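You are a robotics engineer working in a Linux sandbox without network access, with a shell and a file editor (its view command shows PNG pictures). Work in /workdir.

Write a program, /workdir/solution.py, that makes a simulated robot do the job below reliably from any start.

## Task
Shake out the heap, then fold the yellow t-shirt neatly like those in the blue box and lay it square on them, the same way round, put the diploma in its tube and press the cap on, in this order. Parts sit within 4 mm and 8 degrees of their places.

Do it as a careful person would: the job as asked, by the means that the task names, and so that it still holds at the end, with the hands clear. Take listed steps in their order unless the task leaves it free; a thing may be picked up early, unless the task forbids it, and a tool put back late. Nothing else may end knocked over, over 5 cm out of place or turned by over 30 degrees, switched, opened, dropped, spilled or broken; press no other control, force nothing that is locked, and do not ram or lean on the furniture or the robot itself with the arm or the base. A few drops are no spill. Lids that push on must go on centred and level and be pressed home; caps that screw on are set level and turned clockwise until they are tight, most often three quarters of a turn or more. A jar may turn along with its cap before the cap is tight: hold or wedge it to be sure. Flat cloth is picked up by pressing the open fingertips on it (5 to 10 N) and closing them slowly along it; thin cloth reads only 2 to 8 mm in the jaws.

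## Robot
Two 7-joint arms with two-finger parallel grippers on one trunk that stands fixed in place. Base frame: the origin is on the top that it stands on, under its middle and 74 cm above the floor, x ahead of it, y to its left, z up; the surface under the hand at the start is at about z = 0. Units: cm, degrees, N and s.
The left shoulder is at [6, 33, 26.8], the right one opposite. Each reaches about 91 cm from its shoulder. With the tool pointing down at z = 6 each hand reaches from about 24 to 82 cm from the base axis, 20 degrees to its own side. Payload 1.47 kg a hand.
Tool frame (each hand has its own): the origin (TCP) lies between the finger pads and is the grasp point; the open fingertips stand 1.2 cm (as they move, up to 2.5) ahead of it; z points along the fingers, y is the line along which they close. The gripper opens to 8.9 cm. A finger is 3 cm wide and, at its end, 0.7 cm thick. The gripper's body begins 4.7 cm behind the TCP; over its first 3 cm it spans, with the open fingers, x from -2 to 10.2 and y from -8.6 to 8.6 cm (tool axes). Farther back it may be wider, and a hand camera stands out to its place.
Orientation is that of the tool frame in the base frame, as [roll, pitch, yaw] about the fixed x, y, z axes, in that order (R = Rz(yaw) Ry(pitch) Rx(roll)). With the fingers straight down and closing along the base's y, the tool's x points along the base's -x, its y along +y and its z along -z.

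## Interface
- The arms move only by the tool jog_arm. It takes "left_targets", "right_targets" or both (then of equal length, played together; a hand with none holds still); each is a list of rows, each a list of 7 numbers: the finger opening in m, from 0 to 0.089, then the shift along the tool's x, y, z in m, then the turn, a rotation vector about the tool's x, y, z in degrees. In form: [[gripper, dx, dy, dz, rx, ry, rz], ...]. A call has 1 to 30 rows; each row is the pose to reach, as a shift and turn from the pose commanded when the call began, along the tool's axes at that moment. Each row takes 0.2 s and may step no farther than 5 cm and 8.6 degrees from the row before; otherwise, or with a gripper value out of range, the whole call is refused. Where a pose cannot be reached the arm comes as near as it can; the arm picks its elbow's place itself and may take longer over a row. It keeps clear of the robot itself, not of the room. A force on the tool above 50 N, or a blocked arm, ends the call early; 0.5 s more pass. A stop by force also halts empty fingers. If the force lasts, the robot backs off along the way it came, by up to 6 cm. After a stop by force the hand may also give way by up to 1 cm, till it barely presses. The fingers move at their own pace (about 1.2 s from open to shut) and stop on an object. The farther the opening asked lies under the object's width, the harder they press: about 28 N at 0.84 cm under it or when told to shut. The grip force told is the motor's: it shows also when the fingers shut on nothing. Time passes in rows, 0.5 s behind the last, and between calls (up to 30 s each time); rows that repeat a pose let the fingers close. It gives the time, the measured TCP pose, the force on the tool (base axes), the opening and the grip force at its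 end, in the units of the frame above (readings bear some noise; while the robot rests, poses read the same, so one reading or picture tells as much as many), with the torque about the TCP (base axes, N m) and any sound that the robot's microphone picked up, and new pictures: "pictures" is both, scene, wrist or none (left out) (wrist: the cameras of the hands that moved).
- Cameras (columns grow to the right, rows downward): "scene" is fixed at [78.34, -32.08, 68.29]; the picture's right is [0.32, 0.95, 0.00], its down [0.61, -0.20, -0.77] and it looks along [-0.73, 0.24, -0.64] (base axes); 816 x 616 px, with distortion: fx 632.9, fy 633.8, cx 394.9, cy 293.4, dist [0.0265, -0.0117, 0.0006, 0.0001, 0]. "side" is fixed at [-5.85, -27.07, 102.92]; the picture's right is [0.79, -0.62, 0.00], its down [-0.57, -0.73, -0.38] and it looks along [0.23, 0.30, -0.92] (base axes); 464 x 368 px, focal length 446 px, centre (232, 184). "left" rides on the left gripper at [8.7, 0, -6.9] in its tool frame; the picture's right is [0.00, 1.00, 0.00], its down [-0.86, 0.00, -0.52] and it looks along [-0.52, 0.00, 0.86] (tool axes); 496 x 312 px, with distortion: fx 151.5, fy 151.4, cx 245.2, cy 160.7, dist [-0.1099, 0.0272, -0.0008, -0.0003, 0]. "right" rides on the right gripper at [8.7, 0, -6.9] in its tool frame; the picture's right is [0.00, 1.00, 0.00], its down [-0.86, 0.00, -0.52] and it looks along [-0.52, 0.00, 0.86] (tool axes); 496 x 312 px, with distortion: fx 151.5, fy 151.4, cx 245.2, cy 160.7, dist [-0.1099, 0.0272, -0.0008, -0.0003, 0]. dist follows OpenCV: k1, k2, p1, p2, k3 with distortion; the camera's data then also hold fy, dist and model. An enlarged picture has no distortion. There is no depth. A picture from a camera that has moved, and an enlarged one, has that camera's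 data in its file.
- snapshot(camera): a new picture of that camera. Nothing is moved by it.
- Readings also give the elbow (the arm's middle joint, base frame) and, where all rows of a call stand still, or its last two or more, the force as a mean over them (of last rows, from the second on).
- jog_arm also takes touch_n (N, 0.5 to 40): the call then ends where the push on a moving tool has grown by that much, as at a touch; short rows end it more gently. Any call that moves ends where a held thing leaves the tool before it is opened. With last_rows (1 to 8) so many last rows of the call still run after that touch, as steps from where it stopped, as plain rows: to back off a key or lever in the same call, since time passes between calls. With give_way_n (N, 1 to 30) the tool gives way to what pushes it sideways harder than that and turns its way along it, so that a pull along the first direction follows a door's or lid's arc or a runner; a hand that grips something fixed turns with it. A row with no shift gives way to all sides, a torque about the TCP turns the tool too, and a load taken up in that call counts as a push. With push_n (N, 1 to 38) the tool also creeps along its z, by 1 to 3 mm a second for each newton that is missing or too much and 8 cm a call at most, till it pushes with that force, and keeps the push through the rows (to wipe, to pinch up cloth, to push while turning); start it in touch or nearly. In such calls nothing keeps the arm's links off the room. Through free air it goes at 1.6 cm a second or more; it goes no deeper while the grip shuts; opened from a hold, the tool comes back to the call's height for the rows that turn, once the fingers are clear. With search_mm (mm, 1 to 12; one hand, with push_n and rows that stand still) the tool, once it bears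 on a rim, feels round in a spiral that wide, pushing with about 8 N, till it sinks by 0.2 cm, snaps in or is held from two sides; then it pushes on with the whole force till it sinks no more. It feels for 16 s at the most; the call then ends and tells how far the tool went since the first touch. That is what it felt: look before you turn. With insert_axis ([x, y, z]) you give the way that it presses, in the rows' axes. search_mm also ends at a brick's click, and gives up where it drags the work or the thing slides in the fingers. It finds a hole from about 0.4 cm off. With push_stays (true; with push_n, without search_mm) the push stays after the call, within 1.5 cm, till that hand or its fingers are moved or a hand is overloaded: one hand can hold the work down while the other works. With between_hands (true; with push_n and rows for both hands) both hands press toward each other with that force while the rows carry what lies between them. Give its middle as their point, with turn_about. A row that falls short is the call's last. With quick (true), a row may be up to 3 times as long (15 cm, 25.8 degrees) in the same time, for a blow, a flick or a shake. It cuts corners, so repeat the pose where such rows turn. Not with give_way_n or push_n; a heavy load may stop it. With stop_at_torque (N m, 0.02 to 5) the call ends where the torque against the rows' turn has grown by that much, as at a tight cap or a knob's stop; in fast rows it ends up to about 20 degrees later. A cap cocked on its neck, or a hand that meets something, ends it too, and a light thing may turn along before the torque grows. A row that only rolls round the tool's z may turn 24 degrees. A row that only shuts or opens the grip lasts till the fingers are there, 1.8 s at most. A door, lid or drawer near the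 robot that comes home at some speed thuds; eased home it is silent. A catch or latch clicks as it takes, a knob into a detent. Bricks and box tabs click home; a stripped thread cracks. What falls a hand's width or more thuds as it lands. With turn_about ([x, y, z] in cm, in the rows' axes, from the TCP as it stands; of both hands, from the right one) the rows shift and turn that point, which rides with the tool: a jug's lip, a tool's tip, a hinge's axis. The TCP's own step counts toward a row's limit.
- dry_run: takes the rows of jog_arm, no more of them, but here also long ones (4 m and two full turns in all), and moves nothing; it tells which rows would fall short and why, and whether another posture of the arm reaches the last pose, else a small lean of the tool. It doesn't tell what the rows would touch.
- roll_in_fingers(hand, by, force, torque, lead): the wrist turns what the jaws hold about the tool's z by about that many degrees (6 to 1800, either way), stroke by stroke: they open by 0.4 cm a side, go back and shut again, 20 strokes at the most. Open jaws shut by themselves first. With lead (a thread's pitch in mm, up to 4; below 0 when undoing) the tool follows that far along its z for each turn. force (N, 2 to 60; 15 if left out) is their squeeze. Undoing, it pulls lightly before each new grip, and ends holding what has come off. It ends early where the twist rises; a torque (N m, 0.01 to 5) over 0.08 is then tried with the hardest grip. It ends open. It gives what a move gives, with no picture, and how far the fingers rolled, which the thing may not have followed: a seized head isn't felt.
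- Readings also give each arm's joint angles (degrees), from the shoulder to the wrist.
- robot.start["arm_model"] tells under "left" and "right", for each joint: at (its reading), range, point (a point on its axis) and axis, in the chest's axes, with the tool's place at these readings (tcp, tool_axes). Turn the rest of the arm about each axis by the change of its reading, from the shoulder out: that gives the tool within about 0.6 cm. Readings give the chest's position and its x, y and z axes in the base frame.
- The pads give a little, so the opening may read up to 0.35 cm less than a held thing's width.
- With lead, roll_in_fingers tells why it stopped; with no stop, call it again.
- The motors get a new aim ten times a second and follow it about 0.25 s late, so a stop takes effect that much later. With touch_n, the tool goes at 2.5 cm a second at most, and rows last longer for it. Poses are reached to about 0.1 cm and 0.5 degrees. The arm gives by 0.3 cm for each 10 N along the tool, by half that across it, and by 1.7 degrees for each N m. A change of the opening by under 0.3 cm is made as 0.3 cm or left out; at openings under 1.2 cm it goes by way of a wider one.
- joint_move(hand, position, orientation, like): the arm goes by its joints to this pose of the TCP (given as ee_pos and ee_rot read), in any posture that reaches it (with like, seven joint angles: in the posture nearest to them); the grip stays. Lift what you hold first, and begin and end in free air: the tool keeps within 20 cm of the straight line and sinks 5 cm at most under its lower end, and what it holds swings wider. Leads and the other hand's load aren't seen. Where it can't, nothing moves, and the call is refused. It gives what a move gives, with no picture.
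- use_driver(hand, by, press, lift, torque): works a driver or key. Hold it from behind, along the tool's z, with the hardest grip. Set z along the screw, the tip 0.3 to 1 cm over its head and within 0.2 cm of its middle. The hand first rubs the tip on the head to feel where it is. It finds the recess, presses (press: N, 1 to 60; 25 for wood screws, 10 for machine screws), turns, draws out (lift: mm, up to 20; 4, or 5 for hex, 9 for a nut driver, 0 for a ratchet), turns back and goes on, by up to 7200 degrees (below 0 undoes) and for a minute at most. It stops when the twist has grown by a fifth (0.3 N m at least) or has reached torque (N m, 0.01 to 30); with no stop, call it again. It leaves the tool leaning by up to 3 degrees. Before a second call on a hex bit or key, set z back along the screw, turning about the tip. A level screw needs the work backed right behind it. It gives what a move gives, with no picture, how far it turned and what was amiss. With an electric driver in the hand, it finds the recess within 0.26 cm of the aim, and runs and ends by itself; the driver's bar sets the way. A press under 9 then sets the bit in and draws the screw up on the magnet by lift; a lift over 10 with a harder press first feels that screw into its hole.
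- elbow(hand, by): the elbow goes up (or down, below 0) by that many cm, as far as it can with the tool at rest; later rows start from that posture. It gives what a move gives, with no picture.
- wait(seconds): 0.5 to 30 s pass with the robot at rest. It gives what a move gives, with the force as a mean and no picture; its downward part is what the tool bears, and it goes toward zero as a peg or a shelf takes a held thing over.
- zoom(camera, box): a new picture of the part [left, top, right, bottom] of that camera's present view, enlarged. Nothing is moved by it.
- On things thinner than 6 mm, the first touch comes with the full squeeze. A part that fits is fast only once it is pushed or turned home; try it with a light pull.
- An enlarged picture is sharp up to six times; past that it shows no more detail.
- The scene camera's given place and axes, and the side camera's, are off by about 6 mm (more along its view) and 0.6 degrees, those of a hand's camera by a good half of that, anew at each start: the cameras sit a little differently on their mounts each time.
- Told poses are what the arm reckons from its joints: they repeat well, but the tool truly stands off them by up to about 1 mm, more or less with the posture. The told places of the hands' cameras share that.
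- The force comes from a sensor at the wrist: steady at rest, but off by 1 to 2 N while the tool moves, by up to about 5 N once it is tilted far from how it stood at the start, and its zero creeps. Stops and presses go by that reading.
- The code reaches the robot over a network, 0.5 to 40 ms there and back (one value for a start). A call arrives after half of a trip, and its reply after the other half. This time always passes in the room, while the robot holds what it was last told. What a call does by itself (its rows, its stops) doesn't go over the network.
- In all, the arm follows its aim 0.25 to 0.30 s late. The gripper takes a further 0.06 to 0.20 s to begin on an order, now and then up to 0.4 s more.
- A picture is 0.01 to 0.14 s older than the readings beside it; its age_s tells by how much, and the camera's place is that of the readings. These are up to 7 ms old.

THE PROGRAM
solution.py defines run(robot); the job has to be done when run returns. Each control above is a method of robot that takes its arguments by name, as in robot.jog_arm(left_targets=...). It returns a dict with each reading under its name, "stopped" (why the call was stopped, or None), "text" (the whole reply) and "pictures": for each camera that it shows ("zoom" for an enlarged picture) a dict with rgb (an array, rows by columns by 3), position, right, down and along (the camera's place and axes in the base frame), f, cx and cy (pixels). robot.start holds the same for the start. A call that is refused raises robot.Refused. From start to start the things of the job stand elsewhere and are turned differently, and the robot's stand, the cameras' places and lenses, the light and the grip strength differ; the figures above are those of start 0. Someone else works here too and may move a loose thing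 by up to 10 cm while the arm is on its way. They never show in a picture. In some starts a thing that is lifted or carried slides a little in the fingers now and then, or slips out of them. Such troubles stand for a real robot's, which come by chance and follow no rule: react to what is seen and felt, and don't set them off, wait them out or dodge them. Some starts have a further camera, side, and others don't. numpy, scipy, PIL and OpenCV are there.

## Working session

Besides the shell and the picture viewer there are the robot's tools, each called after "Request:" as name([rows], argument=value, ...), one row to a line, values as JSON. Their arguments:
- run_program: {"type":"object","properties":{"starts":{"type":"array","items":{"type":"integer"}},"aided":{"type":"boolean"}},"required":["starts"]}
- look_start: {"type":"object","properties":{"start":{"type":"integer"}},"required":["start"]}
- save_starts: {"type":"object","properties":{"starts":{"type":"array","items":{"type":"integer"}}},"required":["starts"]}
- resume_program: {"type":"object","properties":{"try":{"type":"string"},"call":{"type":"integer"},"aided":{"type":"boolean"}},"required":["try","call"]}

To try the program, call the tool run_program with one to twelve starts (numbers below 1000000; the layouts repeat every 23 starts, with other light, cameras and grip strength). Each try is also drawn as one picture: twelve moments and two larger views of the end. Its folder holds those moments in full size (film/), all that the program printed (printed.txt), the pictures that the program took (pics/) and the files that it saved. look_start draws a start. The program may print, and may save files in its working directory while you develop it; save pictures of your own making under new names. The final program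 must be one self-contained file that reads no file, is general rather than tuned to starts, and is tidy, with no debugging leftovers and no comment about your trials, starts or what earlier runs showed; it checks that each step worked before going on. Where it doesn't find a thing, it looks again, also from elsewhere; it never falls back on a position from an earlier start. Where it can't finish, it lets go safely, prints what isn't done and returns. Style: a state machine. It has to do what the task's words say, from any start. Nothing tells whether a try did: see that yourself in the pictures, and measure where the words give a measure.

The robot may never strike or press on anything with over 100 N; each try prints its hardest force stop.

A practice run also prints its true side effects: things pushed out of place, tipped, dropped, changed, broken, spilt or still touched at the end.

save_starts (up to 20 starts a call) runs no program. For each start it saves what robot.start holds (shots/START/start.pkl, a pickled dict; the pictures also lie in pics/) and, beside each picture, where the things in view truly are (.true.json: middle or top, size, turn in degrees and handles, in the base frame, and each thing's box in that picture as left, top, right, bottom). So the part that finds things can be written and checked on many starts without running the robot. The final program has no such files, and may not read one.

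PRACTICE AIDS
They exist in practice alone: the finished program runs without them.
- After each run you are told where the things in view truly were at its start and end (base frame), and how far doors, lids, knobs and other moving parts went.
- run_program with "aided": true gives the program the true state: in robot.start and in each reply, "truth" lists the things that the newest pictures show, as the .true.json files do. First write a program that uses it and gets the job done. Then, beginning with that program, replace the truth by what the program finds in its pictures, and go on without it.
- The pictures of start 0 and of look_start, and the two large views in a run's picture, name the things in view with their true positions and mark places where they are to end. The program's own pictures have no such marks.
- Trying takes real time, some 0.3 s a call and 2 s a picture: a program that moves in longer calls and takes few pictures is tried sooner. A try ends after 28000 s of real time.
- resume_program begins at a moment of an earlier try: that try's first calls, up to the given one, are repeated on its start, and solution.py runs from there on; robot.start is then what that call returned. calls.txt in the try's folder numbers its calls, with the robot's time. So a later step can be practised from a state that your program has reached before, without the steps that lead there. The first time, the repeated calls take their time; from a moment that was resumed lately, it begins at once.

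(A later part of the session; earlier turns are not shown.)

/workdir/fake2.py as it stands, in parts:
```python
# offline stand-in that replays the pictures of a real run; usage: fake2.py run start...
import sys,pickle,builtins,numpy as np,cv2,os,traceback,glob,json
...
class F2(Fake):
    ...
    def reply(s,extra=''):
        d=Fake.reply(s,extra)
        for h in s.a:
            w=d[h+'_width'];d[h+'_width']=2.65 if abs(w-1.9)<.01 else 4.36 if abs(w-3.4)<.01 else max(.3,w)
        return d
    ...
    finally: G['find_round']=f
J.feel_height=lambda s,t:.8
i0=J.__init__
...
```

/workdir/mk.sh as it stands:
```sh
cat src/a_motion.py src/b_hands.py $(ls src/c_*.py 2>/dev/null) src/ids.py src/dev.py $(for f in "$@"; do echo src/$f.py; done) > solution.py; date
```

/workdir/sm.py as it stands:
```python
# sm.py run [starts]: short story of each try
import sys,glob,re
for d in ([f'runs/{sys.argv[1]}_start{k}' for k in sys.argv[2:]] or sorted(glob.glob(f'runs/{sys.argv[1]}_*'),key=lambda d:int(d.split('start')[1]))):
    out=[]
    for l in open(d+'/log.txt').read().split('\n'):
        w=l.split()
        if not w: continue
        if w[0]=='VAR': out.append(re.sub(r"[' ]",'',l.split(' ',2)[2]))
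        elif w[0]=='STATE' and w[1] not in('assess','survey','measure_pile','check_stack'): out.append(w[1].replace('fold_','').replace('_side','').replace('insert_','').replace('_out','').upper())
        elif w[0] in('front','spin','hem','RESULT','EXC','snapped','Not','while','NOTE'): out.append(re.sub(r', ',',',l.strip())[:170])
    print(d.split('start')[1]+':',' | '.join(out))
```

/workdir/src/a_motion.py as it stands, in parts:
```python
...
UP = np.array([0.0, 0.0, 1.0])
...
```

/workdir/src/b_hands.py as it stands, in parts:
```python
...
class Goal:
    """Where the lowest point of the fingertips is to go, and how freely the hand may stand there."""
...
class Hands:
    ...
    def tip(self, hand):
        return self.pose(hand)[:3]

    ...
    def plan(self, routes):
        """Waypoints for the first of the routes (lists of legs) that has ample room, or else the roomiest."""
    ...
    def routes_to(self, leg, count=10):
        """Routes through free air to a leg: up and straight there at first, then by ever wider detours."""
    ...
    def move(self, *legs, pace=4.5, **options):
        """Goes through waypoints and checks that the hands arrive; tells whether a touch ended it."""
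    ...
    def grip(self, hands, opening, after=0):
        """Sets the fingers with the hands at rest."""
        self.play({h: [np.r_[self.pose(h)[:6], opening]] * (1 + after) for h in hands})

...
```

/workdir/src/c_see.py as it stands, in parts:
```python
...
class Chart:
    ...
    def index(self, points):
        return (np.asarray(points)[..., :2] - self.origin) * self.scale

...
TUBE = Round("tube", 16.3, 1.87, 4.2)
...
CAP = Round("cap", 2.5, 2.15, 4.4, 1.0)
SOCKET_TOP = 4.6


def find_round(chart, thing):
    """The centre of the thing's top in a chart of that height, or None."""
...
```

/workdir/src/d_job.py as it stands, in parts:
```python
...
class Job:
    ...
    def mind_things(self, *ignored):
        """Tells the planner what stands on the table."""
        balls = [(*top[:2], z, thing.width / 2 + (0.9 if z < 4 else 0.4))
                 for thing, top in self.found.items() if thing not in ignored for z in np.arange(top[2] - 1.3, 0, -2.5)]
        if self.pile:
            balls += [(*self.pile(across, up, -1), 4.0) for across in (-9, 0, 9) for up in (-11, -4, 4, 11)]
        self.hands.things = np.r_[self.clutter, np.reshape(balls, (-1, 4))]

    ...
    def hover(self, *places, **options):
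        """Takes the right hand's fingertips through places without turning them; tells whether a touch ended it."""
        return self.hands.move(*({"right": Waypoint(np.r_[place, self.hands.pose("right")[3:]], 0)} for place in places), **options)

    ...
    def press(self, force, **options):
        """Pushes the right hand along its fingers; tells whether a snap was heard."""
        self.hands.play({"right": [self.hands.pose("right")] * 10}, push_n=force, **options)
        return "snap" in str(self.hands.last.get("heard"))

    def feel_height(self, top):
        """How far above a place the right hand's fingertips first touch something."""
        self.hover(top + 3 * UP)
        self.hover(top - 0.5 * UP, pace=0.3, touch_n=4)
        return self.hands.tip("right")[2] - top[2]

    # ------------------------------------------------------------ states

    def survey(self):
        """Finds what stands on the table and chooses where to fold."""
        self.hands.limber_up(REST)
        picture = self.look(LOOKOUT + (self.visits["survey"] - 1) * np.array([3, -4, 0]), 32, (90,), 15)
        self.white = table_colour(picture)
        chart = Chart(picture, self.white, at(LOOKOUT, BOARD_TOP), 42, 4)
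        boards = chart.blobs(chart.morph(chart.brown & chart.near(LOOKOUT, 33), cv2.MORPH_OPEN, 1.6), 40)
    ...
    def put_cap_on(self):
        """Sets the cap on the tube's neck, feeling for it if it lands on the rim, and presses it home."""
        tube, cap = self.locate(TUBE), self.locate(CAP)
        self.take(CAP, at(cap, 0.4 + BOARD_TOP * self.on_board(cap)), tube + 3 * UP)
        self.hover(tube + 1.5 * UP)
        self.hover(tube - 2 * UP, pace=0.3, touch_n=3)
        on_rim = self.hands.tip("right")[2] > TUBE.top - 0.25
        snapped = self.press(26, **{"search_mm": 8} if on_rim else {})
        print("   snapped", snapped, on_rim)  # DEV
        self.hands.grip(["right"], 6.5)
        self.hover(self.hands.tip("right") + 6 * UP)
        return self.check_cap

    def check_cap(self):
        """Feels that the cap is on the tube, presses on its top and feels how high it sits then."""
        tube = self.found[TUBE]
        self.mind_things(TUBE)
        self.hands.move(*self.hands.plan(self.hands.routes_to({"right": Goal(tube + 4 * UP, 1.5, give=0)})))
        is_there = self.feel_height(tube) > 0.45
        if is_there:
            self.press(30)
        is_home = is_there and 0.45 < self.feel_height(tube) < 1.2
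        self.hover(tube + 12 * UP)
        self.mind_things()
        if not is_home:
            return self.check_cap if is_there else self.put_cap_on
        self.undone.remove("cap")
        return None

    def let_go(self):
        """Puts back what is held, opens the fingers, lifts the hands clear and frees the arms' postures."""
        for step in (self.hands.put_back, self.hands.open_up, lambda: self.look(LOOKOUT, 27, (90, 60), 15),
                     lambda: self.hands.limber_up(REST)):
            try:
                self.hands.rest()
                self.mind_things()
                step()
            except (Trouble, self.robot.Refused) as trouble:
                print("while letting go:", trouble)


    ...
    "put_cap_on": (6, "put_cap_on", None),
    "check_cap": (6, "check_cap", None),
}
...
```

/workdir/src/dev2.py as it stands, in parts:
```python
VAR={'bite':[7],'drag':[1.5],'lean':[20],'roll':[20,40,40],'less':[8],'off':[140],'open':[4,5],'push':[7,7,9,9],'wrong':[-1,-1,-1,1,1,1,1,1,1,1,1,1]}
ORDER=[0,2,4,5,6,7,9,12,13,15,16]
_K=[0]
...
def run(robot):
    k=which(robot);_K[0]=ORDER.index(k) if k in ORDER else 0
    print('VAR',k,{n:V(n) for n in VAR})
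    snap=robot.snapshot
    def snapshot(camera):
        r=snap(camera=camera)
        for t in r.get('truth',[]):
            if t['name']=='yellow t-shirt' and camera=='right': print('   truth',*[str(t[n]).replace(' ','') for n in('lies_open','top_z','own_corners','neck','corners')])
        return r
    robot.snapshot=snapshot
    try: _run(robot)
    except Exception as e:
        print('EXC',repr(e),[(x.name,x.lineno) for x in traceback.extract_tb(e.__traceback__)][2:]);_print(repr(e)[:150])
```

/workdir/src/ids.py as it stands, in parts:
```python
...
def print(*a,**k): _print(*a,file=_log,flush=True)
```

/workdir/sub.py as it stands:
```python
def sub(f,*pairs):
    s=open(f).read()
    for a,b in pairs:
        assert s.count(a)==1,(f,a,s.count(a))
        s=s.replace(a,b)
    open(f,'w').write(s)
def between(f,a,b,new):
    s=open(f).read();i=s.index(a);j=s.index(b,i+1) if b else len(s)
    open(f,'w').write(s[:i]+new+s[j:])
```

```bash
cd /workdir && python - <<'E'
from sub import *
J='src/d_job.py'
between(J,"        snapped = self.press(26","    def let_go(self):",'''        snapped = self.press(26, **{"search_mm": 8} if on_rim else {})
        print("   snapped", snapped, on_rim)  # DEV
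        self.hands.grip(["right"], 6.5)
        self.hover(self.hands.tip("right") + 6 * UP)
        return self.check_cap if snapped else self.press_cap

    def press_cap(self):
        """Presses on the top of a cap that was not heard to snap on."""
        if self.cap_height() > CAP_RISE / 2:
            self.press(30)
            self.hands.grip(["right"], 2.2)
        self.hover(self.found[TUBE] + 4 * UP)
        return self.check_cap

    def check_cap(self):
        height = self.cap_height()
        self.hover(self.found[TUBE] + 12 * UP)
        if abs(height - CAP_RISE) > 0.35:
            return self.press_cap if height > CAP_RISE else self.put_cap_on
        self.undone.remove("cap")
        return None

''')
between(J,"    def feel_height(","    # ------------------------------------------------------------ states",'''    def cap_height(self):
        """How far above the tube's mouth the right hand's fingertips first touch something."""
        mouth = self.found[TUBE]
        self.mind_things(TUBE)
        self.hands.move(*self.hands.plan(self.hands.routes_to({"right": Goal(mouth + 4 * UP, 1.5, give=0)})))
        self.hover(mouth - 0.5 * UP, pace=0.3, touch_n=4)
        self.mind_things()
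        return self.hands.tip("right")[2] - mouth[2]

''')
sub(J,('''    "check_cap": (6,''','''    "press_cap": (4, "check_cap", None),
    "check_cap": (8,'''))
sub('src/c_see.py',("SOCKET_TOP = 4.6\n","SOCKET_TOP = 4.6\n# How far the top of a cap that is home stands above the tube's mouth.\nCAP_RISE = 0.85\n"))
sub('fake2.py',("J.feel_height=lambda s,t:.8","J.cap_height=lambda s:.8"),("max(.3,w)","max(.4,w)"))
sub('src/dev2.py',("ORDER=[0,2,4,5,6,7,9,12,13,15,16]","ORDER=list(range(22,34))"))
E
sh mk.sh d_job dev2; export OMP_NUM_THREADS=1; (timeout 100 python fake2.py 016 14 > /tmp/o1.txt & timeout 100 python fake2.py 016 15 > /tmp/o2.txt; wait); for f in 1 2; do grep -v -E '\] (look|limber)' /tmp/o$f.txt | sed -E 's/F\[[^]]*\] //g' | awk '/STATE shake/{n++} n==2' | head -14 | cut -c1-170; grep -E 'hem|STATE s[hp]|EXC' /tmp/o$f.txt | tr -s ' \n' ' '; echo; done
```

```text
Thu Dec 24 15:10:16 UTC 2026
STATE shake_out
[42.3|2] pinch l:[34.8,16.8,16.7] [-23,0,0] w4.00 r:[28.8,-18.3,21.3] [-64,0,-6] w4.00 <0 2.1>  
[45.8|2] pinch l:[29.3,13.7,0.6] [-19,0,0] w4.00 r:[31.7,-23.3,0.6] [-157,0,0] w4.00   
[48.3|2] pinch l:[29.3,13.7,0.6] [-19,0,0] w0.40 r:[31.7,-23.3,0.6] [-157,0,0] w0.40   
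[50.8|2] hold_up l:[27.0,10.3,38.4] [-23,15,-6] w0.40 r:[28.5,-19.7,38.0] [-141,0,0] w0.40   
[52.1|3] hold_up l:[26.8,14.3,38.4] [-23,15,-6] w0.40 r:[28.7,-23.7,38.0] [-141,0,0] w0.40 <0 3.3> as was asked 
   front 1.0
[52.8|3] shake_out l:[26.7,14.9,38.4] [-23,15,-6] w0.40 r:[28.7,-22.3,38.0] [-141,0,0] w0.40 <0 2.0>  
[54.9|3] shake l:[26.8,13.9,38.4] [-23,15,-6] w0.40 r:[28.6,-21.3,38.0] [-141,0,0] w0.40   
[56.6|3] shake_out l:[26.1,14.3,25.9] [-23,15,-6] w0.40 r:[27.9,-21.7,25.5] [-141,0,0] w0.40   
[57.9|3] shake_out r:[27.9,-21.7,25.5] [-141,0,0] w0.40   ELBOW
[60.2|3] shake_out l:[12.9,11.1,9.4] [-3,11,-12] w0.40 r:[14.5,-20.0,9.4] [-121,8,14] w0.40   
[60.9|3] shake_out l:[12.9,11.1,9.4] [-3,11,-12] w4.00 r:[14.5,-20.0,9.4] [-121,8,14] w4.00   
STATE assess
 hem 52 2.57 286 STATE shake_out hem 11 2.25 625 STATE shake_out hem -7 2.05 1279 STATE shake_out hem 3 1.53 531 STATE shake_out hem 3 1.46 532 STATE spread hem -102 1.83 642 STATE shake_out hem 6 2.24 642 STATE shake_out hem 5 2.48 711 STATE shake_out hem 4 3.38 749 
```

```bash
cd /workdir && python - <<'E'
from sub import *
sub('src/dev2.py',("ORDER.index(k) if k in ORDER else 0","ORDER.index(k) if k in ORDER else 11"))
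E
grep -n "press_cap" src/d_job.py | head; sh mk.sh d_job dev2; export OMP_NUM_THREADS=1; (timeout 200 python -u fake2.py 016 14 > /tmp/o1.txt 2>&1 & timeout 200 python -u fake2.py 016 15 > /tmp/o2.txt 2>&1; wait); for f in 1 2; do grep -v -E '\] (look|limber)' /tmp/o$f.txt | sed -E 's/F\[[^]]*\] //g' | awk '/STATE shake/{n++} n==2' | head -12 | cut -c1-170; grep -E 'hem|STATE s[hp]|EXC' /tmp/o$f.txt | tr -s ' \n' ' '; echo; done
```

```text
458:        return self.check_cap if snapped else self.press_cap
460:    def press_cap(self):
472:            return self.press_cap if height > CAP_RISE else self.put_cap_on
501:    "press_cap": (4, "check_cap", None),
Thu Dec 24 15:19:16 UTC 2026
STATE shake_out
[74.8|18] pinch l:[8.6,3.9,1.3] [2,28,2] w4.00 r:[36.6,3.7,1.2] [174,20,-4] w4.00 <1 2.0>  
[77.3|18] pinch l:[8.6,3.9,1.3] [2,28,2] w0.40 r:[36.6,3.7,1.2] [174,20,-4] w0.40   
[82.0|18] hold_up l:[27.1,8.3,38.0] [-87,0,0] w0.40 r:[28.4,-17.7,38.8] [78,-5,-29] w0.40   
[82.7|18] hold_up l:[27.0,9.0,38.0] [-87,0,-1] w0.40 r:[28.5,-18.4,38.8] [78,-5,-29] w0.40 <0 2.3> as was asked 
   front 1.0
[83.4|18] shake_out l:[27.0,9.8,38.0] [-87,0,0] w0.40 r:[28.4,-17.1,38.9] [78,-8,-35] w0.40 <0 2.3>  
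[85.5|18] shake l:[27.0,8.8,38.0] [-87,0,0] w0.40 r:[28.3,-16.1,38.9] [78,-8,-35] w0.40   
[89.4|18] shake_out l:[13.1,6.8,9.0] [-87,0,0] w0.40 r:[14.3,-15.7,9.4] [78,9,-14] w0.40   
[90.1|18] shake_out l:[13.1,6.8,9.0] [-87,0,0] w4.00 r:[14.3,-15.7,9.4] [78,9,-14] w4.00   
STATE assess
   hem 3 1.53 531
 hem 52 2.57 286 STATE shake_out hem -178 0.56 625 STATE spread hem -90 0.34 1279 STATE shake_out hem 3 1.53 531 STATE shake_out hem -186 3.24 532 STATE shake_out hem -184 3.2 642 STATE shake_out hem -184 3.2 642 STATE shake_out hem -183 2.33 711 STATE shake_out hem -181 2.29 749 
STATE shake_out
[74.9|16] pinch l:[8.5,-0.9,1.4] [1,33,1] w4.00 r:[36.4,-0.2,0.7] [1,-3,1] w4.00 <0 1.8>  !!left=1.8
[77.4|16] pinch l:[8.5,-0.9,1.4] [1,33,1] w0.40 r:[36.4,-0.2,0.7] [1,-3,1] w0.40   
[81.9|16] hold_up l:[27.1,8.3,38.0] [-87,0,0] w0.40 r:[28.4,-17.7,38.0] [-87,0,0] w0.40   
[83.2|16] hold_up r:[28.4,-17.7,38.0] [-87,0,0] w0.40 <0 3.2>  ELBOW
[83.9|16] hold_up l:[27.0,9.0,38.0] [-87,1,-1] w0.40 r:[28.5,-18.4,38.0] [-87,0,0] w0.40  as was asked 
   front -1.0
[85.4|16] shake_out l:[16.0,9.2,38.4] [-87,12,-11] w0.40 r:[17.4,-17.7,38.0] [-87,0,0] w0.40 <0 2.8>  
[87.5|16] shake l:[16.1,8.2,38.4] [-87,12,-11] w0.40 r:[17.4,-16.7,38.0] [-87,0,0] w0.40   
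[88.8|16] shake_out l:[14.5,8.8,32.4] [-107,8,-14] w0.40 r:[15.9,-17.5,32.0] [-87,0,0] w0.40   
[90.1|16] shake_out r:[15.9,-17.5,32.0] [-87,0,0] w0.40   ELBOW
[93.0|16] shake_out l:[30.1,7.7,9.0] [-87,0,0] w0.40 r:[31.3,-14.8,9.0] [-87,0,0] w0.40   
 hem -123 2.51 286 STATE shake_out hem -183 1.08 797 STATE spread hem -89 0.68 1113 STATE shake_out hem -176 0.74 1081 STATE spread hem -89 0.54 1018 STATE shake_out hem -176 1.29 1084 STATE spread hem -91 0.7 1044 STATE shake_out hem -175 1.02 1064 STATE spread hem -90 1.01 1015 STATE shake_out hem -168 1.06 1015 STATE spread hem -90 1.01 1015 STATE shake_out hem -168 1.06 1015 STATE spread hem -90 1.01 1015 STATE shake_out hem -168 1.06 1015 STATE spread 
```

Request:
run_program(starts=[22,23,24,25,26,27,28,29,30,31,32,33])

```text
start 22: the program ran to its end; ended at 453 s after 197 calls; force stops 0; side effects: none; picture: runs/019_start22/film.png
truly, at the start (base frame, cm): yellow t-shirt middle [17.2, -12.8, 3.2], its own corners (two of the hem, then the upper outer ends) [[25.1, -12.4, 0.2], [17.9, -13.3, 0.1], [12.2, -3.0, 0.1], [22.7, -20.5, 0.1]], the middle of its top edge [8.8, -10.6, 0.5], 20% lying open; rolled diploma middle [41.0, -18.4, 8.0], turned 0.0 degrees; gold tube cap middle [41.0, -26.9, 1.6], turned 0.0 degrees; blue diploma tube middle [41.0, -9.9, 8.5], turned 0.0 degrees; diploma board middle [41.0, -17.9, 2.3], turned 0.0 degrees
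truly, at the end (base frame, cm): yellow t-shirt middle [21.5, -2.2, 1.0], its own corners (two of the hem, then the upper outer ends) [[37.9, -19.9, 1.1], [7.1, -22.3, 0.2], [3.5, 5.9, 0.5], [39.9, 3.0, 0.1]], the middle of its top edge [23.4, 13.0, 0.2], 74% lying open; rolled diploma middle [41.1, -9.7, 8.4], turned 0.0 degrees; gold tube cap middle [41.1, -9.8, 16.1], turned 9.0 degrees; blue diploma tube middle [41.1, -9.8, 8.5], turned 0.0 degrees; diploma board middle [41.0, -17.9, 2.3], turned 0.0 degrees; tea towel middle [34.1, 28.6, 2.3], its own corners [[36.3, 26.5, 0.2], [31.8, 42.9, 0.0], [39.7, 34.0, 0.7], [38.9, 15.3, 0.1]], 17% lying open

start 23: the program ran to its end; ended at 502 s after 221 calls; force stops 0; side effects: none; picture: runs/019_start23/film.png
truly, at the start (base frame, cm): yellow t-shirt middle [17.8, -11.0, 3.2], its own corners (two of the hem, then the upper outer ends) [[9.9, -11.5, 0.2], [17.1, -10.6, 0.1], [22.7, -20.8, 0.1], [12.3, -3.3, 0.1]], the middle of its top edge [26.2, -13.2, 0.5], 20% lying open; rolled diploma middle [41.0, -18.4, 8.0], turned 0.0 degrees; gold tube cap middle [41.0, -26.9, 1.6], turned 0.0 degrees; blue diploma tube middle [41.0, -9.9, 8.5], turned 0.0 degrees; diploma board middle [41.0, -17.9, 2.3], turned 0.0 degrees; tea towel middle [34.2, 29.2, 2.6], its own corners [[36.4, 26.7, 0.2], [31.9, 42.9, 0.0], [39.6, 35.1, 1.2], [39.0, 15.2, 0.1]], 17% lying open
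truly, at the end (base frame, cm): yellow t-shirt middle [32.6, 11.5, 2.2], its own corners (two of the hem, then the upper outer ends) [[19.3, 14.6, 0.2], [27.8, 17.8, 0.4], [36.9, 4.9, 3.4], [30.6, 15.1, 2.0]], the middle of its top edge [43.5, 12.0, 3.5], 23% lying open; rolled diploma middle [41.1, -9.8, 8.4], turned 0.0 degrees; gold tube cap middle [41.1, -9.9, 16.1], turned 1.0 degrees; blue diploma tube middle [41.1, -9.9, 8.5], turned 0.0 degrees; tea towel middle [34.2, 29.2, 2.5], its own corners [[36.4, 26.7, 0.2], [31.9, 42.9, 0.0], [39.6, 34.8, 0.5], [39.2, 15.3, 0.1]], 17% lying open; diploma board middle [41.0, -17.9, 2.3], turned 0.0 degrees

start 24: the program ran to its end; ended at 580 s after 240 calls; force stops 0; side effects: none; picture: runs/019_start24/film.png
truly, at the start (base frame, cm): yellow t-shirt middle [17.2, -12.8, 3.2], its own corners (two of the hem, then the upper outer ends) [[25.1, -12.4, 0.2], [17.9, -13.3, 0.1], [12.2, -3.0, 0.1], [22.7, -20.5, 0.1]], the middle of its top edge [8.8, -10.6, 0.5], 20% lying open; rolled diploma middle [41.0, -18.4, 8.0], turned 0.0 degrees; gold tube cap middle [41.0, -26.9, 1.6], turned 0.0 degrees; blue diploma tube middle [41.0, -9.9, 8.5], turned 0.0 degrees; diploma board middle [41.0, -17.9, 2.3], turned 0.0 degrees
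truly, at the end (base frame, cm): yellow t-shirt middle [29.0, -1.7, 1.7], its own corners (two of the hem, then the upper outer ends) [[32.5, -26.6, 0.9], [36.4, -13.5, 3.6], [20.3, 9.5, 0.7], [20.8, -2.5, 0.1]], the middle of its top edge [30.8, 17.1, 0.2], 35% lying open; rolled diploma middle [41.2, -10.0, 8.4], turned 0.0 degrees; gold tube cap middle [41.1, -9.9, 16.1], turned 1.0 degrees; blue diploma tube middle [41.1, -9.9, 8.5], turned 0.0 degrees; tea towel middle [34.3, 29.1, 2.5], its own corners [[36.4, 26.7, 0.2], [31.9, 42.9, 0.0], [39.6, 34.7, 0.3], [38.7, 14.9, 0.1]], 17% lying open; diploma board middle [41.0, -17.9, 2.3], turned 0.0 degrees

start 25: the program ran to its end; ended at 267 s after 146 calls; force stops 0; side effects: none; picture: runs/019_start25/film.png
truly, at the start (base frame, cm): yellow t-shirt middle [17.2, -12.8, 3.2], its own corners (two of the hem, then the upper outer ends) [[25.1, -12.4, 0.2], [17.9, -13.3, 0.1], [12.2, -3.0, 0.1], [22.7, -20.5, 0.1]], the middle of its top edge [8.8, -10.6, 0.5], 20% lying open; rolled diploma middle [41.0, -18.4, 8.0], turned 0.0 degrees; gold tube cap middle [41.0, -26.9, 1.6], turned 0.0 degrees; blue diploma tube middle [41.0, -9.9, 8.5], turned 0.0 degrees; diploma board middle [41.0, -17.9, 2.3], turned 0.0 degrees
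truly, at the end (base frame, cm): yellow t-shirt middle [-23.1, -18.5, 6.1], its own corners (two of the hem, then the upper outer ends) [[-30.5, -9.9, 5.2], [-23.3, -8.4, 5.6], [-25.4, -13.1, 5.3], [-21.7, -14.4, 7.2]], the middle of its top edge [-26.8, -9.1, 5.3], 27% lying open; rolled diploma middle [41.1, -9.9, 8.4], turned 3.0 degrees; gold tube cap middle [41.1, -9.9, 16.1], turned 3.0 degrees; blue diploma tube middle [41.1, -9.9, 8.5], turned 3.0 degrees; tea towel middle [34.2, 29.2, 2.5], its own corners [[36.4, 26.7, 0.2], [31.9, 42.9, 0.0], [39.7, 34.9, 1.0], [38.9, 14.9, 0.1]], 17% lying open; diploma board middle [41.0, -17.9, 2.3], turned 0.0 degrees

start 26: the program ran to its end; ended at 295 s after 147 calls; force stops 0; side effects: none; picture: runs/019_start26/film.png
truly, at the start (base frame, cm): yellow t-shirt middle [17.2, -12.8, 3.2], its own corners (two of the hem, then the upper outer ends) [[25.1, -12.4, 0.2], [17.9, -13.3, 0.1], [12.2, -3.0, 0.1], [22.7, -20.5, 0.1]], the middle of its top edge [8.8, -10.6, 0.5], 20% lying open; rolled diploma middle [41.0, -18.4, 8.0], turned 0.0 degrees; gold tube cap middle [41.0, -26.9, 1.6], turned 0.0 degrees; blue diploma tube middle [41.0, -9.9, 8.5], turned 0.0 degrees; diploma board middle [41.0, -17.9, 2.3], turned 0.0 degrees
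truly, at the end (base frame, cm): yellow t-shirt middle [-23.2, -18.0, 6.1], its own corners (two of the hem, then the upper outer ends) [[-29.3, -9.1, 4.9], [-20.8, -11.4, 5.2], [-23.8, -14.5, 5.9], [-20.8, -10.6, 4.9]], the middle of its top edge [-18.6, -7.3, 4.6], 31% lying open; rolled diploma middle [41.1, -9.9, 8.4], turned 24.0 degrees; gold tube cap middle [41.1, -9.9, 16.1], turned 7.0 degrees; blue diploma tube middle [41.1, -9.9, 8.5], turned 3.0 degrees; tea towel middle [34.2, 29.2, 2.5], its own corners [[36.4, 26.7, 0.2], [31.9, 42.9, 0.0], [39.7, 35.0, 1.0], [38.9, 15.0, 0.1]], 17% lying open; diploma board middle [41.0, -17.9, 2.3], turned 0.0 degrees

start 27: the program ran to its end; ended at 303 s after 156 calls; force stops 0; side effects: none; picture: runs/019_start27/film.png
truly, at the start (base frame, cm): yellow t-shirt middle [17.8, -11.0, 3.2], its own corners (two of the hem, then the upper outer ends) [[9.9, -11.5, 0.2], [17.1, -10.6, 0.1], [22.7, -20.8, 0.1], [12.3, -3.3, 0.1]], the middle of its top edge [26.2, -13.2, 0.5], 20% lying open; rolled diploma middle [41.0, -18.4, 8.0], turned 0.0 degrees; gold tube cap middle [41.0, -26.9, 1.6], turned 0.0 degrees; blue diploma tube middle [41.0, -9.9, 8.5], turned 0.0 degrees; diploma board middle [41.0, -17.9, 2.3], turned 0.0 degrees
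truly, at the end (base frame, cm): yellow t-shirt middle [-22.9, -15.5, 6.3], its own corners (two of the hem, then the upper outer ends) [[-29.9, -8.3, 4.9], [-22.6, -9.8, 4.8], [-23.1, -10.9, 5.9], [-25.4, -11.6, 6.4]], the middle of its top edge [-28.3, -4.8, 4.7], 27% lying open; rolled diploma middle [41.0, -9.8, 8.4], turned 2.0 degrees; gold tube cap middle [41.1, -9.9, 16.1], turned 3.0 degrees; blue diploma tube middle [41.1, -9.9, 8.5], turned 2.0 degrees; tea towel middle [34.2, 29.2, 2.5], its own corners [[36.4, 26.7, 0.2], [31.9, 42.9, 0.0], [39.8, 34.4, 0.1], [38.9, 15.0, 0.1]], 17% lying open; diploma board middle [41.0, -17.9, 2.3], turned 0.0 degrees

start 28: the program ran to its end; ended at 411 s after 181 calls; force stops 0; side effects: none; picture: runs/019_start28/film.png
truly, at the start (base frame, cm): yellow t-shirt middle [17.8, -11.0, 3.2], its own corners (two of the hem, then the upper outer ends) [[9.9, -11.5, 0.2], [17.1, -10.6, 0.1], [22.7, -20.8, 0.1], [12.3, -3.3, 0.1]], the middle of its top edge [26.2, -13.2, 0.5], 20% lying open; rolled diploma middle [41.0, -18.4, 8.0], turned 0.0 degrees; gold tube cap middle [41.0, -26.9, 1.6], turned 0.0 degrees; blue diploma tube middle [41.0, -9.9, 8.5], turned 0.0 degrees; diploma board middle [41.0, -17.9, 2.3], turned 0.0 degrees
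truly, at the end (base frame, cm): yellow t-shirt middle [-23.4, -19.3, 6.1], its own corners (two of the hem, then the upper outer ends) [[-29.0, -13.0, 5.6], [-24.3, -11.3, 5.7], [-27.0, -13.3, 5.3], [-24.0, -14.9, 5.9]], the middle of its top edge [-27.6, -8.7, 4.7], 28% lying open; rolled diploma middle [41.1, -9.9, 8.4], turned -12.0 degrees; gold tube cap middle [41.1, -10.0, 16.1], turned 2.0 degrees; blue diploma tube middle [41.1, -10.0, 8.5], turned 2.0 degrees; diploma board middle [41.0, -18.0, 2.3], turned 0.0 degrees; tea towel middle [34.3, 29.1, 2.4], its own corners [[36.4, 26.7, 0.2], [31.9, 42.9, -0.1], [39.9, 34.5, 0.1], [38.8, 14.8, 0.1]], 17% lying open

start 29: the program ran to its end; ended at 315 s after 173 calls; force stops 0; side effects: none; picture: runs/019_start29/film.png
truly, at the start (base frame, cm): yellow t-shirt middle [17.2, -12.8, 3.2], its own corners (two of the hem, then the upper outer ends) [[25.1, -12.4, 0.2], [17.9, -13.3, 0.1], [12.2, -3.0, 0.1], [22.7, -20.5, 0.1]], the middle of its top edge [8.8, -10.6, 0.5], 20% lying open; rolled diploma middle [41.0, -18.4, 8.0], turned 0.0 degrees; gold tube cap middle [41.0, -26.9, 1.6], turned 0.0 degrees; blue diploma tube middle [41.0, -9.9, 8.5], turned 0.0 degrees; diploma board middle [41.0, -17.9, 2.3], turned 0.0 degrees
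truly, at the end (base frame, cm): yellow t-shirt middle [-26.3, -17.7, 6.4], its own corners (two of the hem, then the upper outer ends) [[-29.0, -7.5, 5.1], [-20.5, -9.1, 5.7], [-27.4, -12.1, 6.2], [-24.0, -15.7, 6.2]], the middle of its top edge [-23.9, -8.1, 4.7], 25% lying open; rolled diploma middle [41.1, -9.9, 8.4], turned 1.0 degrees; gold tube cap middle [41.1, -9.9, 16.1], turned -3.0 degrees; blue diploma tube middle [41.1, -9.9, 8.5], turned 0.0 degrees; tea towel middle [34.2, 29.2, 2.5], its own corners [[36.4, 26.7, 0.2], [31.9, 42.9, 0.0], [39.7, 34.8, 0.9], [38.9, 14.9, 0.1]], 17% lying open; diploma board middle [41.0, -17.9, 2.3], turned 0.0 degrees

start 30: the program ran to its end; ended at 391 s after 175 calls; force stops 0; side effects: none; picture: runs/019_start30/film.png
truly, at the start (base frame, cm): yellow t-shirt middle [17.8, -11.0, 3.2], its own corners (two of the hem, then the upper outer ends) [[9.9, -11.5, 0.2], [17.1, -10.6, 0.1], [22.7, -20.8, 0.1], [12.3, -3.3, 0.1]], the middle of its top edge [26.2, -13.2, 0.5], 20% lying open; rolled diploma middle [41.0, -18.4, 8.0], turned 0.0 degrees; gold tube cap middle [41.0, -26.9, 1.6], turned 0.0 degrees; blue diploma tube middle [41.0, -9.9, 8.5], turned 0.0 degrees; diploma board middle [41.0, -17.9, 2.3], turned 0.0 degrees
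truly, at the end (base frame, cm): yellow t-shirt middle [12.0, -3.6, 1.8], its own corners (two of the hem, then the upper outer ends) [[17.9, -15.5, 0.3], [13.1, -11.2, 0.2], [17.6, 10.4, 0.1], [18.4, -4.9, 0.1]], the middle of its top edge [9.3, 11.9, 3.6], 29% lying open; rolled diploma middle [43.0, -10.4, 8.4], turned -8.0 degrees; gold tube cap middle [42.9, -10.7, 16.1], turned 1.0 degrees; blue diploma tube middle [42.9, -10.7, 8.5], turned 1.0 degrees; tea towel middle [34.2, 29.2, 2.6], its own corners [[36.4, 26.7, 0.2], [31.9, 42.9, 0.0], [39.6, 35.1, 1.2], [39.0, 15.2, 0.1]], 17% lying open; diploma board middle [43.0, -18.7, 2.3], turned 1.0 degrees

start 31: the program ran to its end; ended at 358 s after 177 calls; force stops 0; side effects: none; picture: runs/019_start31/film.png
truly, at the start (base frame, cm): yellow t-shirt middle [17.2, -12.8, 3.2], its own corners (two of the hem, then the upper outer ends) [[25.1, -12.4, 0.2], [17.9, -13.3, 0.1], [12.2, -3.0, 0.1], [22.7, -20.5, 0.1]], the middle of its top edge [8.8, -10.6, 0.5], 20% lying open; rolled diploma middle [41.0, -18.4, 8.0], turned 0.0 degrees; gold tube cap middle [41.0, -26.9, 1.6], turned 0.0 degrees; blue diploma tube middle [41.0, -9.9, 8.5], turned 0.0 degrees; diploma board middle [41.0, -17.9, 2.3], turned 0.0 degrees
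truly, at the end (base frame, cm): yellow t-shirt middle [-26.0, -19.4, 6.4], its own corners (two of the hem, then the upper outer ends) [[-28.7, -10.2, 5.6], [-22.7, -12.3, 6.9], [-26.8, -14.2, 6.1], [-23.5, -14.6, 7.2]], the middle of its top edge [-26.1, -8.0, 4.6], 26% lying open; rolled diploma middle [41.0, -10.0, 8.4], turned 2.0 degrees; gold tube cap middle [41.1, -9.9, 16.1], turned 2.0 degrees; blue diploma tube middle [41.1, -9.9, 8.5], turned 2.0 degrees; tea towel middle [34.2, 29.2, 2.5], its own corners [[36.4, 26.7, 0.2], [31.9, 42.9, 0.0], [39.8, 34.9, 0.9], [38.9, 14.9, 0.1]], 17% lying open; diploma board middle [41.0, -17.9, 2.3], turned 0.0 degrees

start 32: the program ran to its end; ended at 351 s after 236 calls; force stops 0; side effects: none; picture: runs/019_start32/film.png
truly, at the start (base frame, cm): yellow t-shirt middle [17.2, -12.8, 3.2], its own corners (two of the hem, then the upper outer ends) [[25.1, -12.4, 0.2], [17.9, -13.3, 0.1], [12.2, -3.0, 0.1], [22.7, -20.5, 0.1]], the middle of its top edge [8.8, -10.6, 0.5], 20% lying open; rolled diploma middle [41.0, -18.4, 8.0], turned 0.0 degrees; gold tube cap middle [41.0, -26.9, 1.6], turned 0.0 degrees; blue diploma tube middle [41.0, -9.9, 8.5], turned 0.0 degrees; diploma board middle [41.0, -17.9, 2.3], turned 0.0 degrees
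truly, at the end (base frame, cm): yellow t-shirt middle [-23.1, -16.5, 6.6], its own corners (two of the hem, then the upper outer ends) [[-24.7, -9.4, 4.7], [-15.4, -9.1, 5.5], [-22.3, -12.4, 6.4], [-26.5, -12.0, 7.4]], the middle of its top edge [-20.2, -6.8, 4.7], 24% lying open; rolled diploma middle [41.0, -10.0, 8.4], turned 14.0 degrees; gold tube cap middle [41.0, -26.9, 1.6], turned 0.0 degrees; tea towel middle [34.2, 29.2, 2.6], its own corners [[36.4, 26.7, 0.2], [31.9, 42.9, 0.0], [39.7, 35.0, 1.2], [38.9, 14.9, 0.1]], 17% lying open; blue diploma tube middle [41.0, -9.9, 8.5], turned 0.0 degrees; diploma board middle [41.0, -17.9, 2.3], turned 0.0 degrees

start 33: the program ran to its end; ended at 713 s after 295 calls; force stops 0; side effects: none; picture: runs/019_start33/film.png
truly, at the start (base frame, cm): yellow t-shirt middle [17.8, -11.0, 3.2], its own corners (two of the hem, then the upper outer ends) [[9.9, -11.5, 0.2], [17.1, -10.6, 0.1], [22.7, -20.8, 0.1], [12.3, -3.3, 0.1]], the middle of its top edge [26.2, -13.2, 0.5], 20% lying open; rolled diploma middle [41.0, -18.4, 8.0], turned 0.0 degrees; gold tube cap middle [41.0, -26.9, 1.6], turned 0.0 degrees; blue diploma tube middle [41.0, -9.9, 8.5], turned 0.0 degrees; diploma board middle [41.0, -17.9, 2.3], turned 0.0 degrees
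truly, at the end (base frame, cm): yellow t-shirt middle [-27.8, -13.8, 6.4], its own corners (two of the hem, then the upper outer ends) [[-29.9, -5.4, 6.3], [-23.3, -4.5, 5.6], [-27.8, -6.9, 5.5], [-25.3, -10.6, 7.8]], the middle of its top edge [-28.2, -4.2, 5.0], 25% lying open; rolled diploma middle [41.7, -10.8, 8.4], turned 3.0 degrees; gold tube cap middle [41.7, -10.8, 16.1], turned 3.0 degrees; blue diploma tube middle [41.7, -10.8, 8.5], turned 2.0 degrees; diploma board middle [41.6, -18.8, 2.3], turned 0.0 degrees; tea towel middle [34.3, 29.1, 2.4], its own corners [[36.4, 26.7, 0.2], [31.9, 42.9, -0.1], [40.1, 34.7, 0.1], [38.6, 14.8, 0.1]], 17% lying open
```

```bash
cd /workdir && python sm.py 019 2>&1 | cut -c1-260 | head -150
```

```text
22: {bite:7,drag:1.5,lean:20,roll:20,less:8,off:140,open:4,push:7,wrong:-1} | hem 29 2.4 298 | SHAKE | front -1.0 | hem -172 0.6 657 | SPREAD | hem -86 0.53 1372 | SHAKE | front 1.0 | hem 0 1.5 629 | SHAKE | front -1.0 | hem -189 3.3 551 | SHAKE | front -1.0 |
23: {bite:7,drag:1.5,lean:20,roll:40,less:8,off:140,open:5,push:7,wrong:-1} | hem -127 2.53 286 | SHAKE | front 1.0 | hem 7 0.69 646 | SPREAD | hem -87 0.76 1352 | SHAKE | front 1.0 | hem -1 1.47 535 | SPREAD | FAR | NEAR | hem -75 3.37 747 | SHAKE | front -1.
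24: {bite:7,drag:1.5,lean:20,roll:40,less:8,off:140,open:4,push:9,wrong:-1} | hem 28 2.49 292 | SHAKE | front -1.0 | hem -177 1.15 587 | SPREAD | hem -90 0.6 1332 | SHAKE | front 1.0 | hem -3 1.29 603 | SPREAD | hem -92 0.46 1226 | SPREAD | hem -88 1.44 1159 |
25: {bite:7,drag:1.5,lean:20,roll:20,less:8,off:140,open:5,push:9,wrong:1} | hem 29 2.38 312 | SHAKE | front 1.0 | hem 4 0.69 736 | SPREAD | FAR | NEAR | STACK | RESULT [0.7,-0.6,-1.0,19.2,22.0,2.5,0.8,-0.6,0.1,-4.1] | DIPLOMA | PUT_CAP_ON | snapped True False
26: {bite:7,drag:1.5,lean:20,roll:40,less:8,off:140,open:4,push:7,wrong:1} | hem 54 2.52 286 | SHAKE | front 1.0 | hem 4 0.44 718 | SPREAD | FAR | NEAR | STACK | RESULT [0.1,0.7,-4.2,19.9,22.1,2.8,2.2,2.1,1.3,-2.3] | DIPLOMA | PUT_CAP_ON | snapped True False |
27: {bite:7,drag:1.5,lean:20,roll:40,less:8,off:140,open:5,push:7,wrong:1} | hem -125 2.53 276 | SHAKE | front -1.0 | hem -179 0.31 683 | SPREAD | FAR | NEAR | EXC fold_near_side: stopped in row 9 (left hand): the arm was blocked; the commanded pose is now the
28: {bite:7,drag:1.5,lean:20,roll:20,less:8,off:140,open:4,push:9,wrong:1} | hem -125 2.52 282 | SHAKE | front -1.0 | hem -177 0.39 752 | SPREAD | hem -88 0.63 1314 | SPREAD | hem -90 0.18 1260 | SPREAD | FAR | NEAR | STACK | RESULT [0.4,0.0,-2.0,17.8,22.5,2.3
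29: {bite:7,drag:1.5,lean:20,roll:40,less:8,off:140,open:5,push:9,wrong:1} | hem 30 2.43 297 | SHAKE | front 1.0 | hem 2 0.54 765 | SPREAD | FAR | NEAR | STACK | RESULT [0.5,-0.3,-0.2,17.5,21.6,1.3,0.7,0.8,0.6,-3.4] | DIPLOMA | PUT_CAP_ON | EXC put_cap_on: the
30: {bite:7,drag:1.5,lean:20,roll:40,less:8,off:140,open:4,push:7,wrong:1} | hem -126 2.53 275 | SHAKE | front -1.0 | EXC shake_out: stopped in row 5 (left hand): the held thing left the tool; the commanded pose is now the measured one | hem -138 3.2 238 | SHA
31: {bite:7,drag:1.5,lean:20,roll:20,less:8,off:140,open:5,push:7,wrong:1} | hem 28 2.47 289 | SHAKE | front 1.0 | hem 3 0.47 721 | SPREAD | hem -86 0.49 1314 | SPREAD | EXC spread: the cloth is not in the fingers | FAR | NEAR | STACK | EXC check_stack: no cle
32: {bite:7,drag:1.5,lean:20,roll:40,less:8,off:140,open:4,push:9,wrong:1} | hem 28 2.52 284 | SHAKE | front 1.0 | hem 2 0.44 727 | SPREAD | FAR | NEAR | STACK | RESULT [0.4,-0.5,-5.4,17.1,21.3,2.0,0.7,-0.8,-1.3,-3.1] | DIPLOMA | EXC insert_diploma: stopped in
33: {bite:7,drag:1.5,lean:20,roll:40,less:8,off:140,open:5,push:9,wrong:1} | hem -124 2.53 276 | SHAKE | front -1.0 | hem -178 0.45 708 | SPREAD | hem -88 0.62 1264 | SPREAD | hem -86 0.26 1255 | SPREAD | EXC spread: stopped in row 11 (left hand): the arm was 
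```

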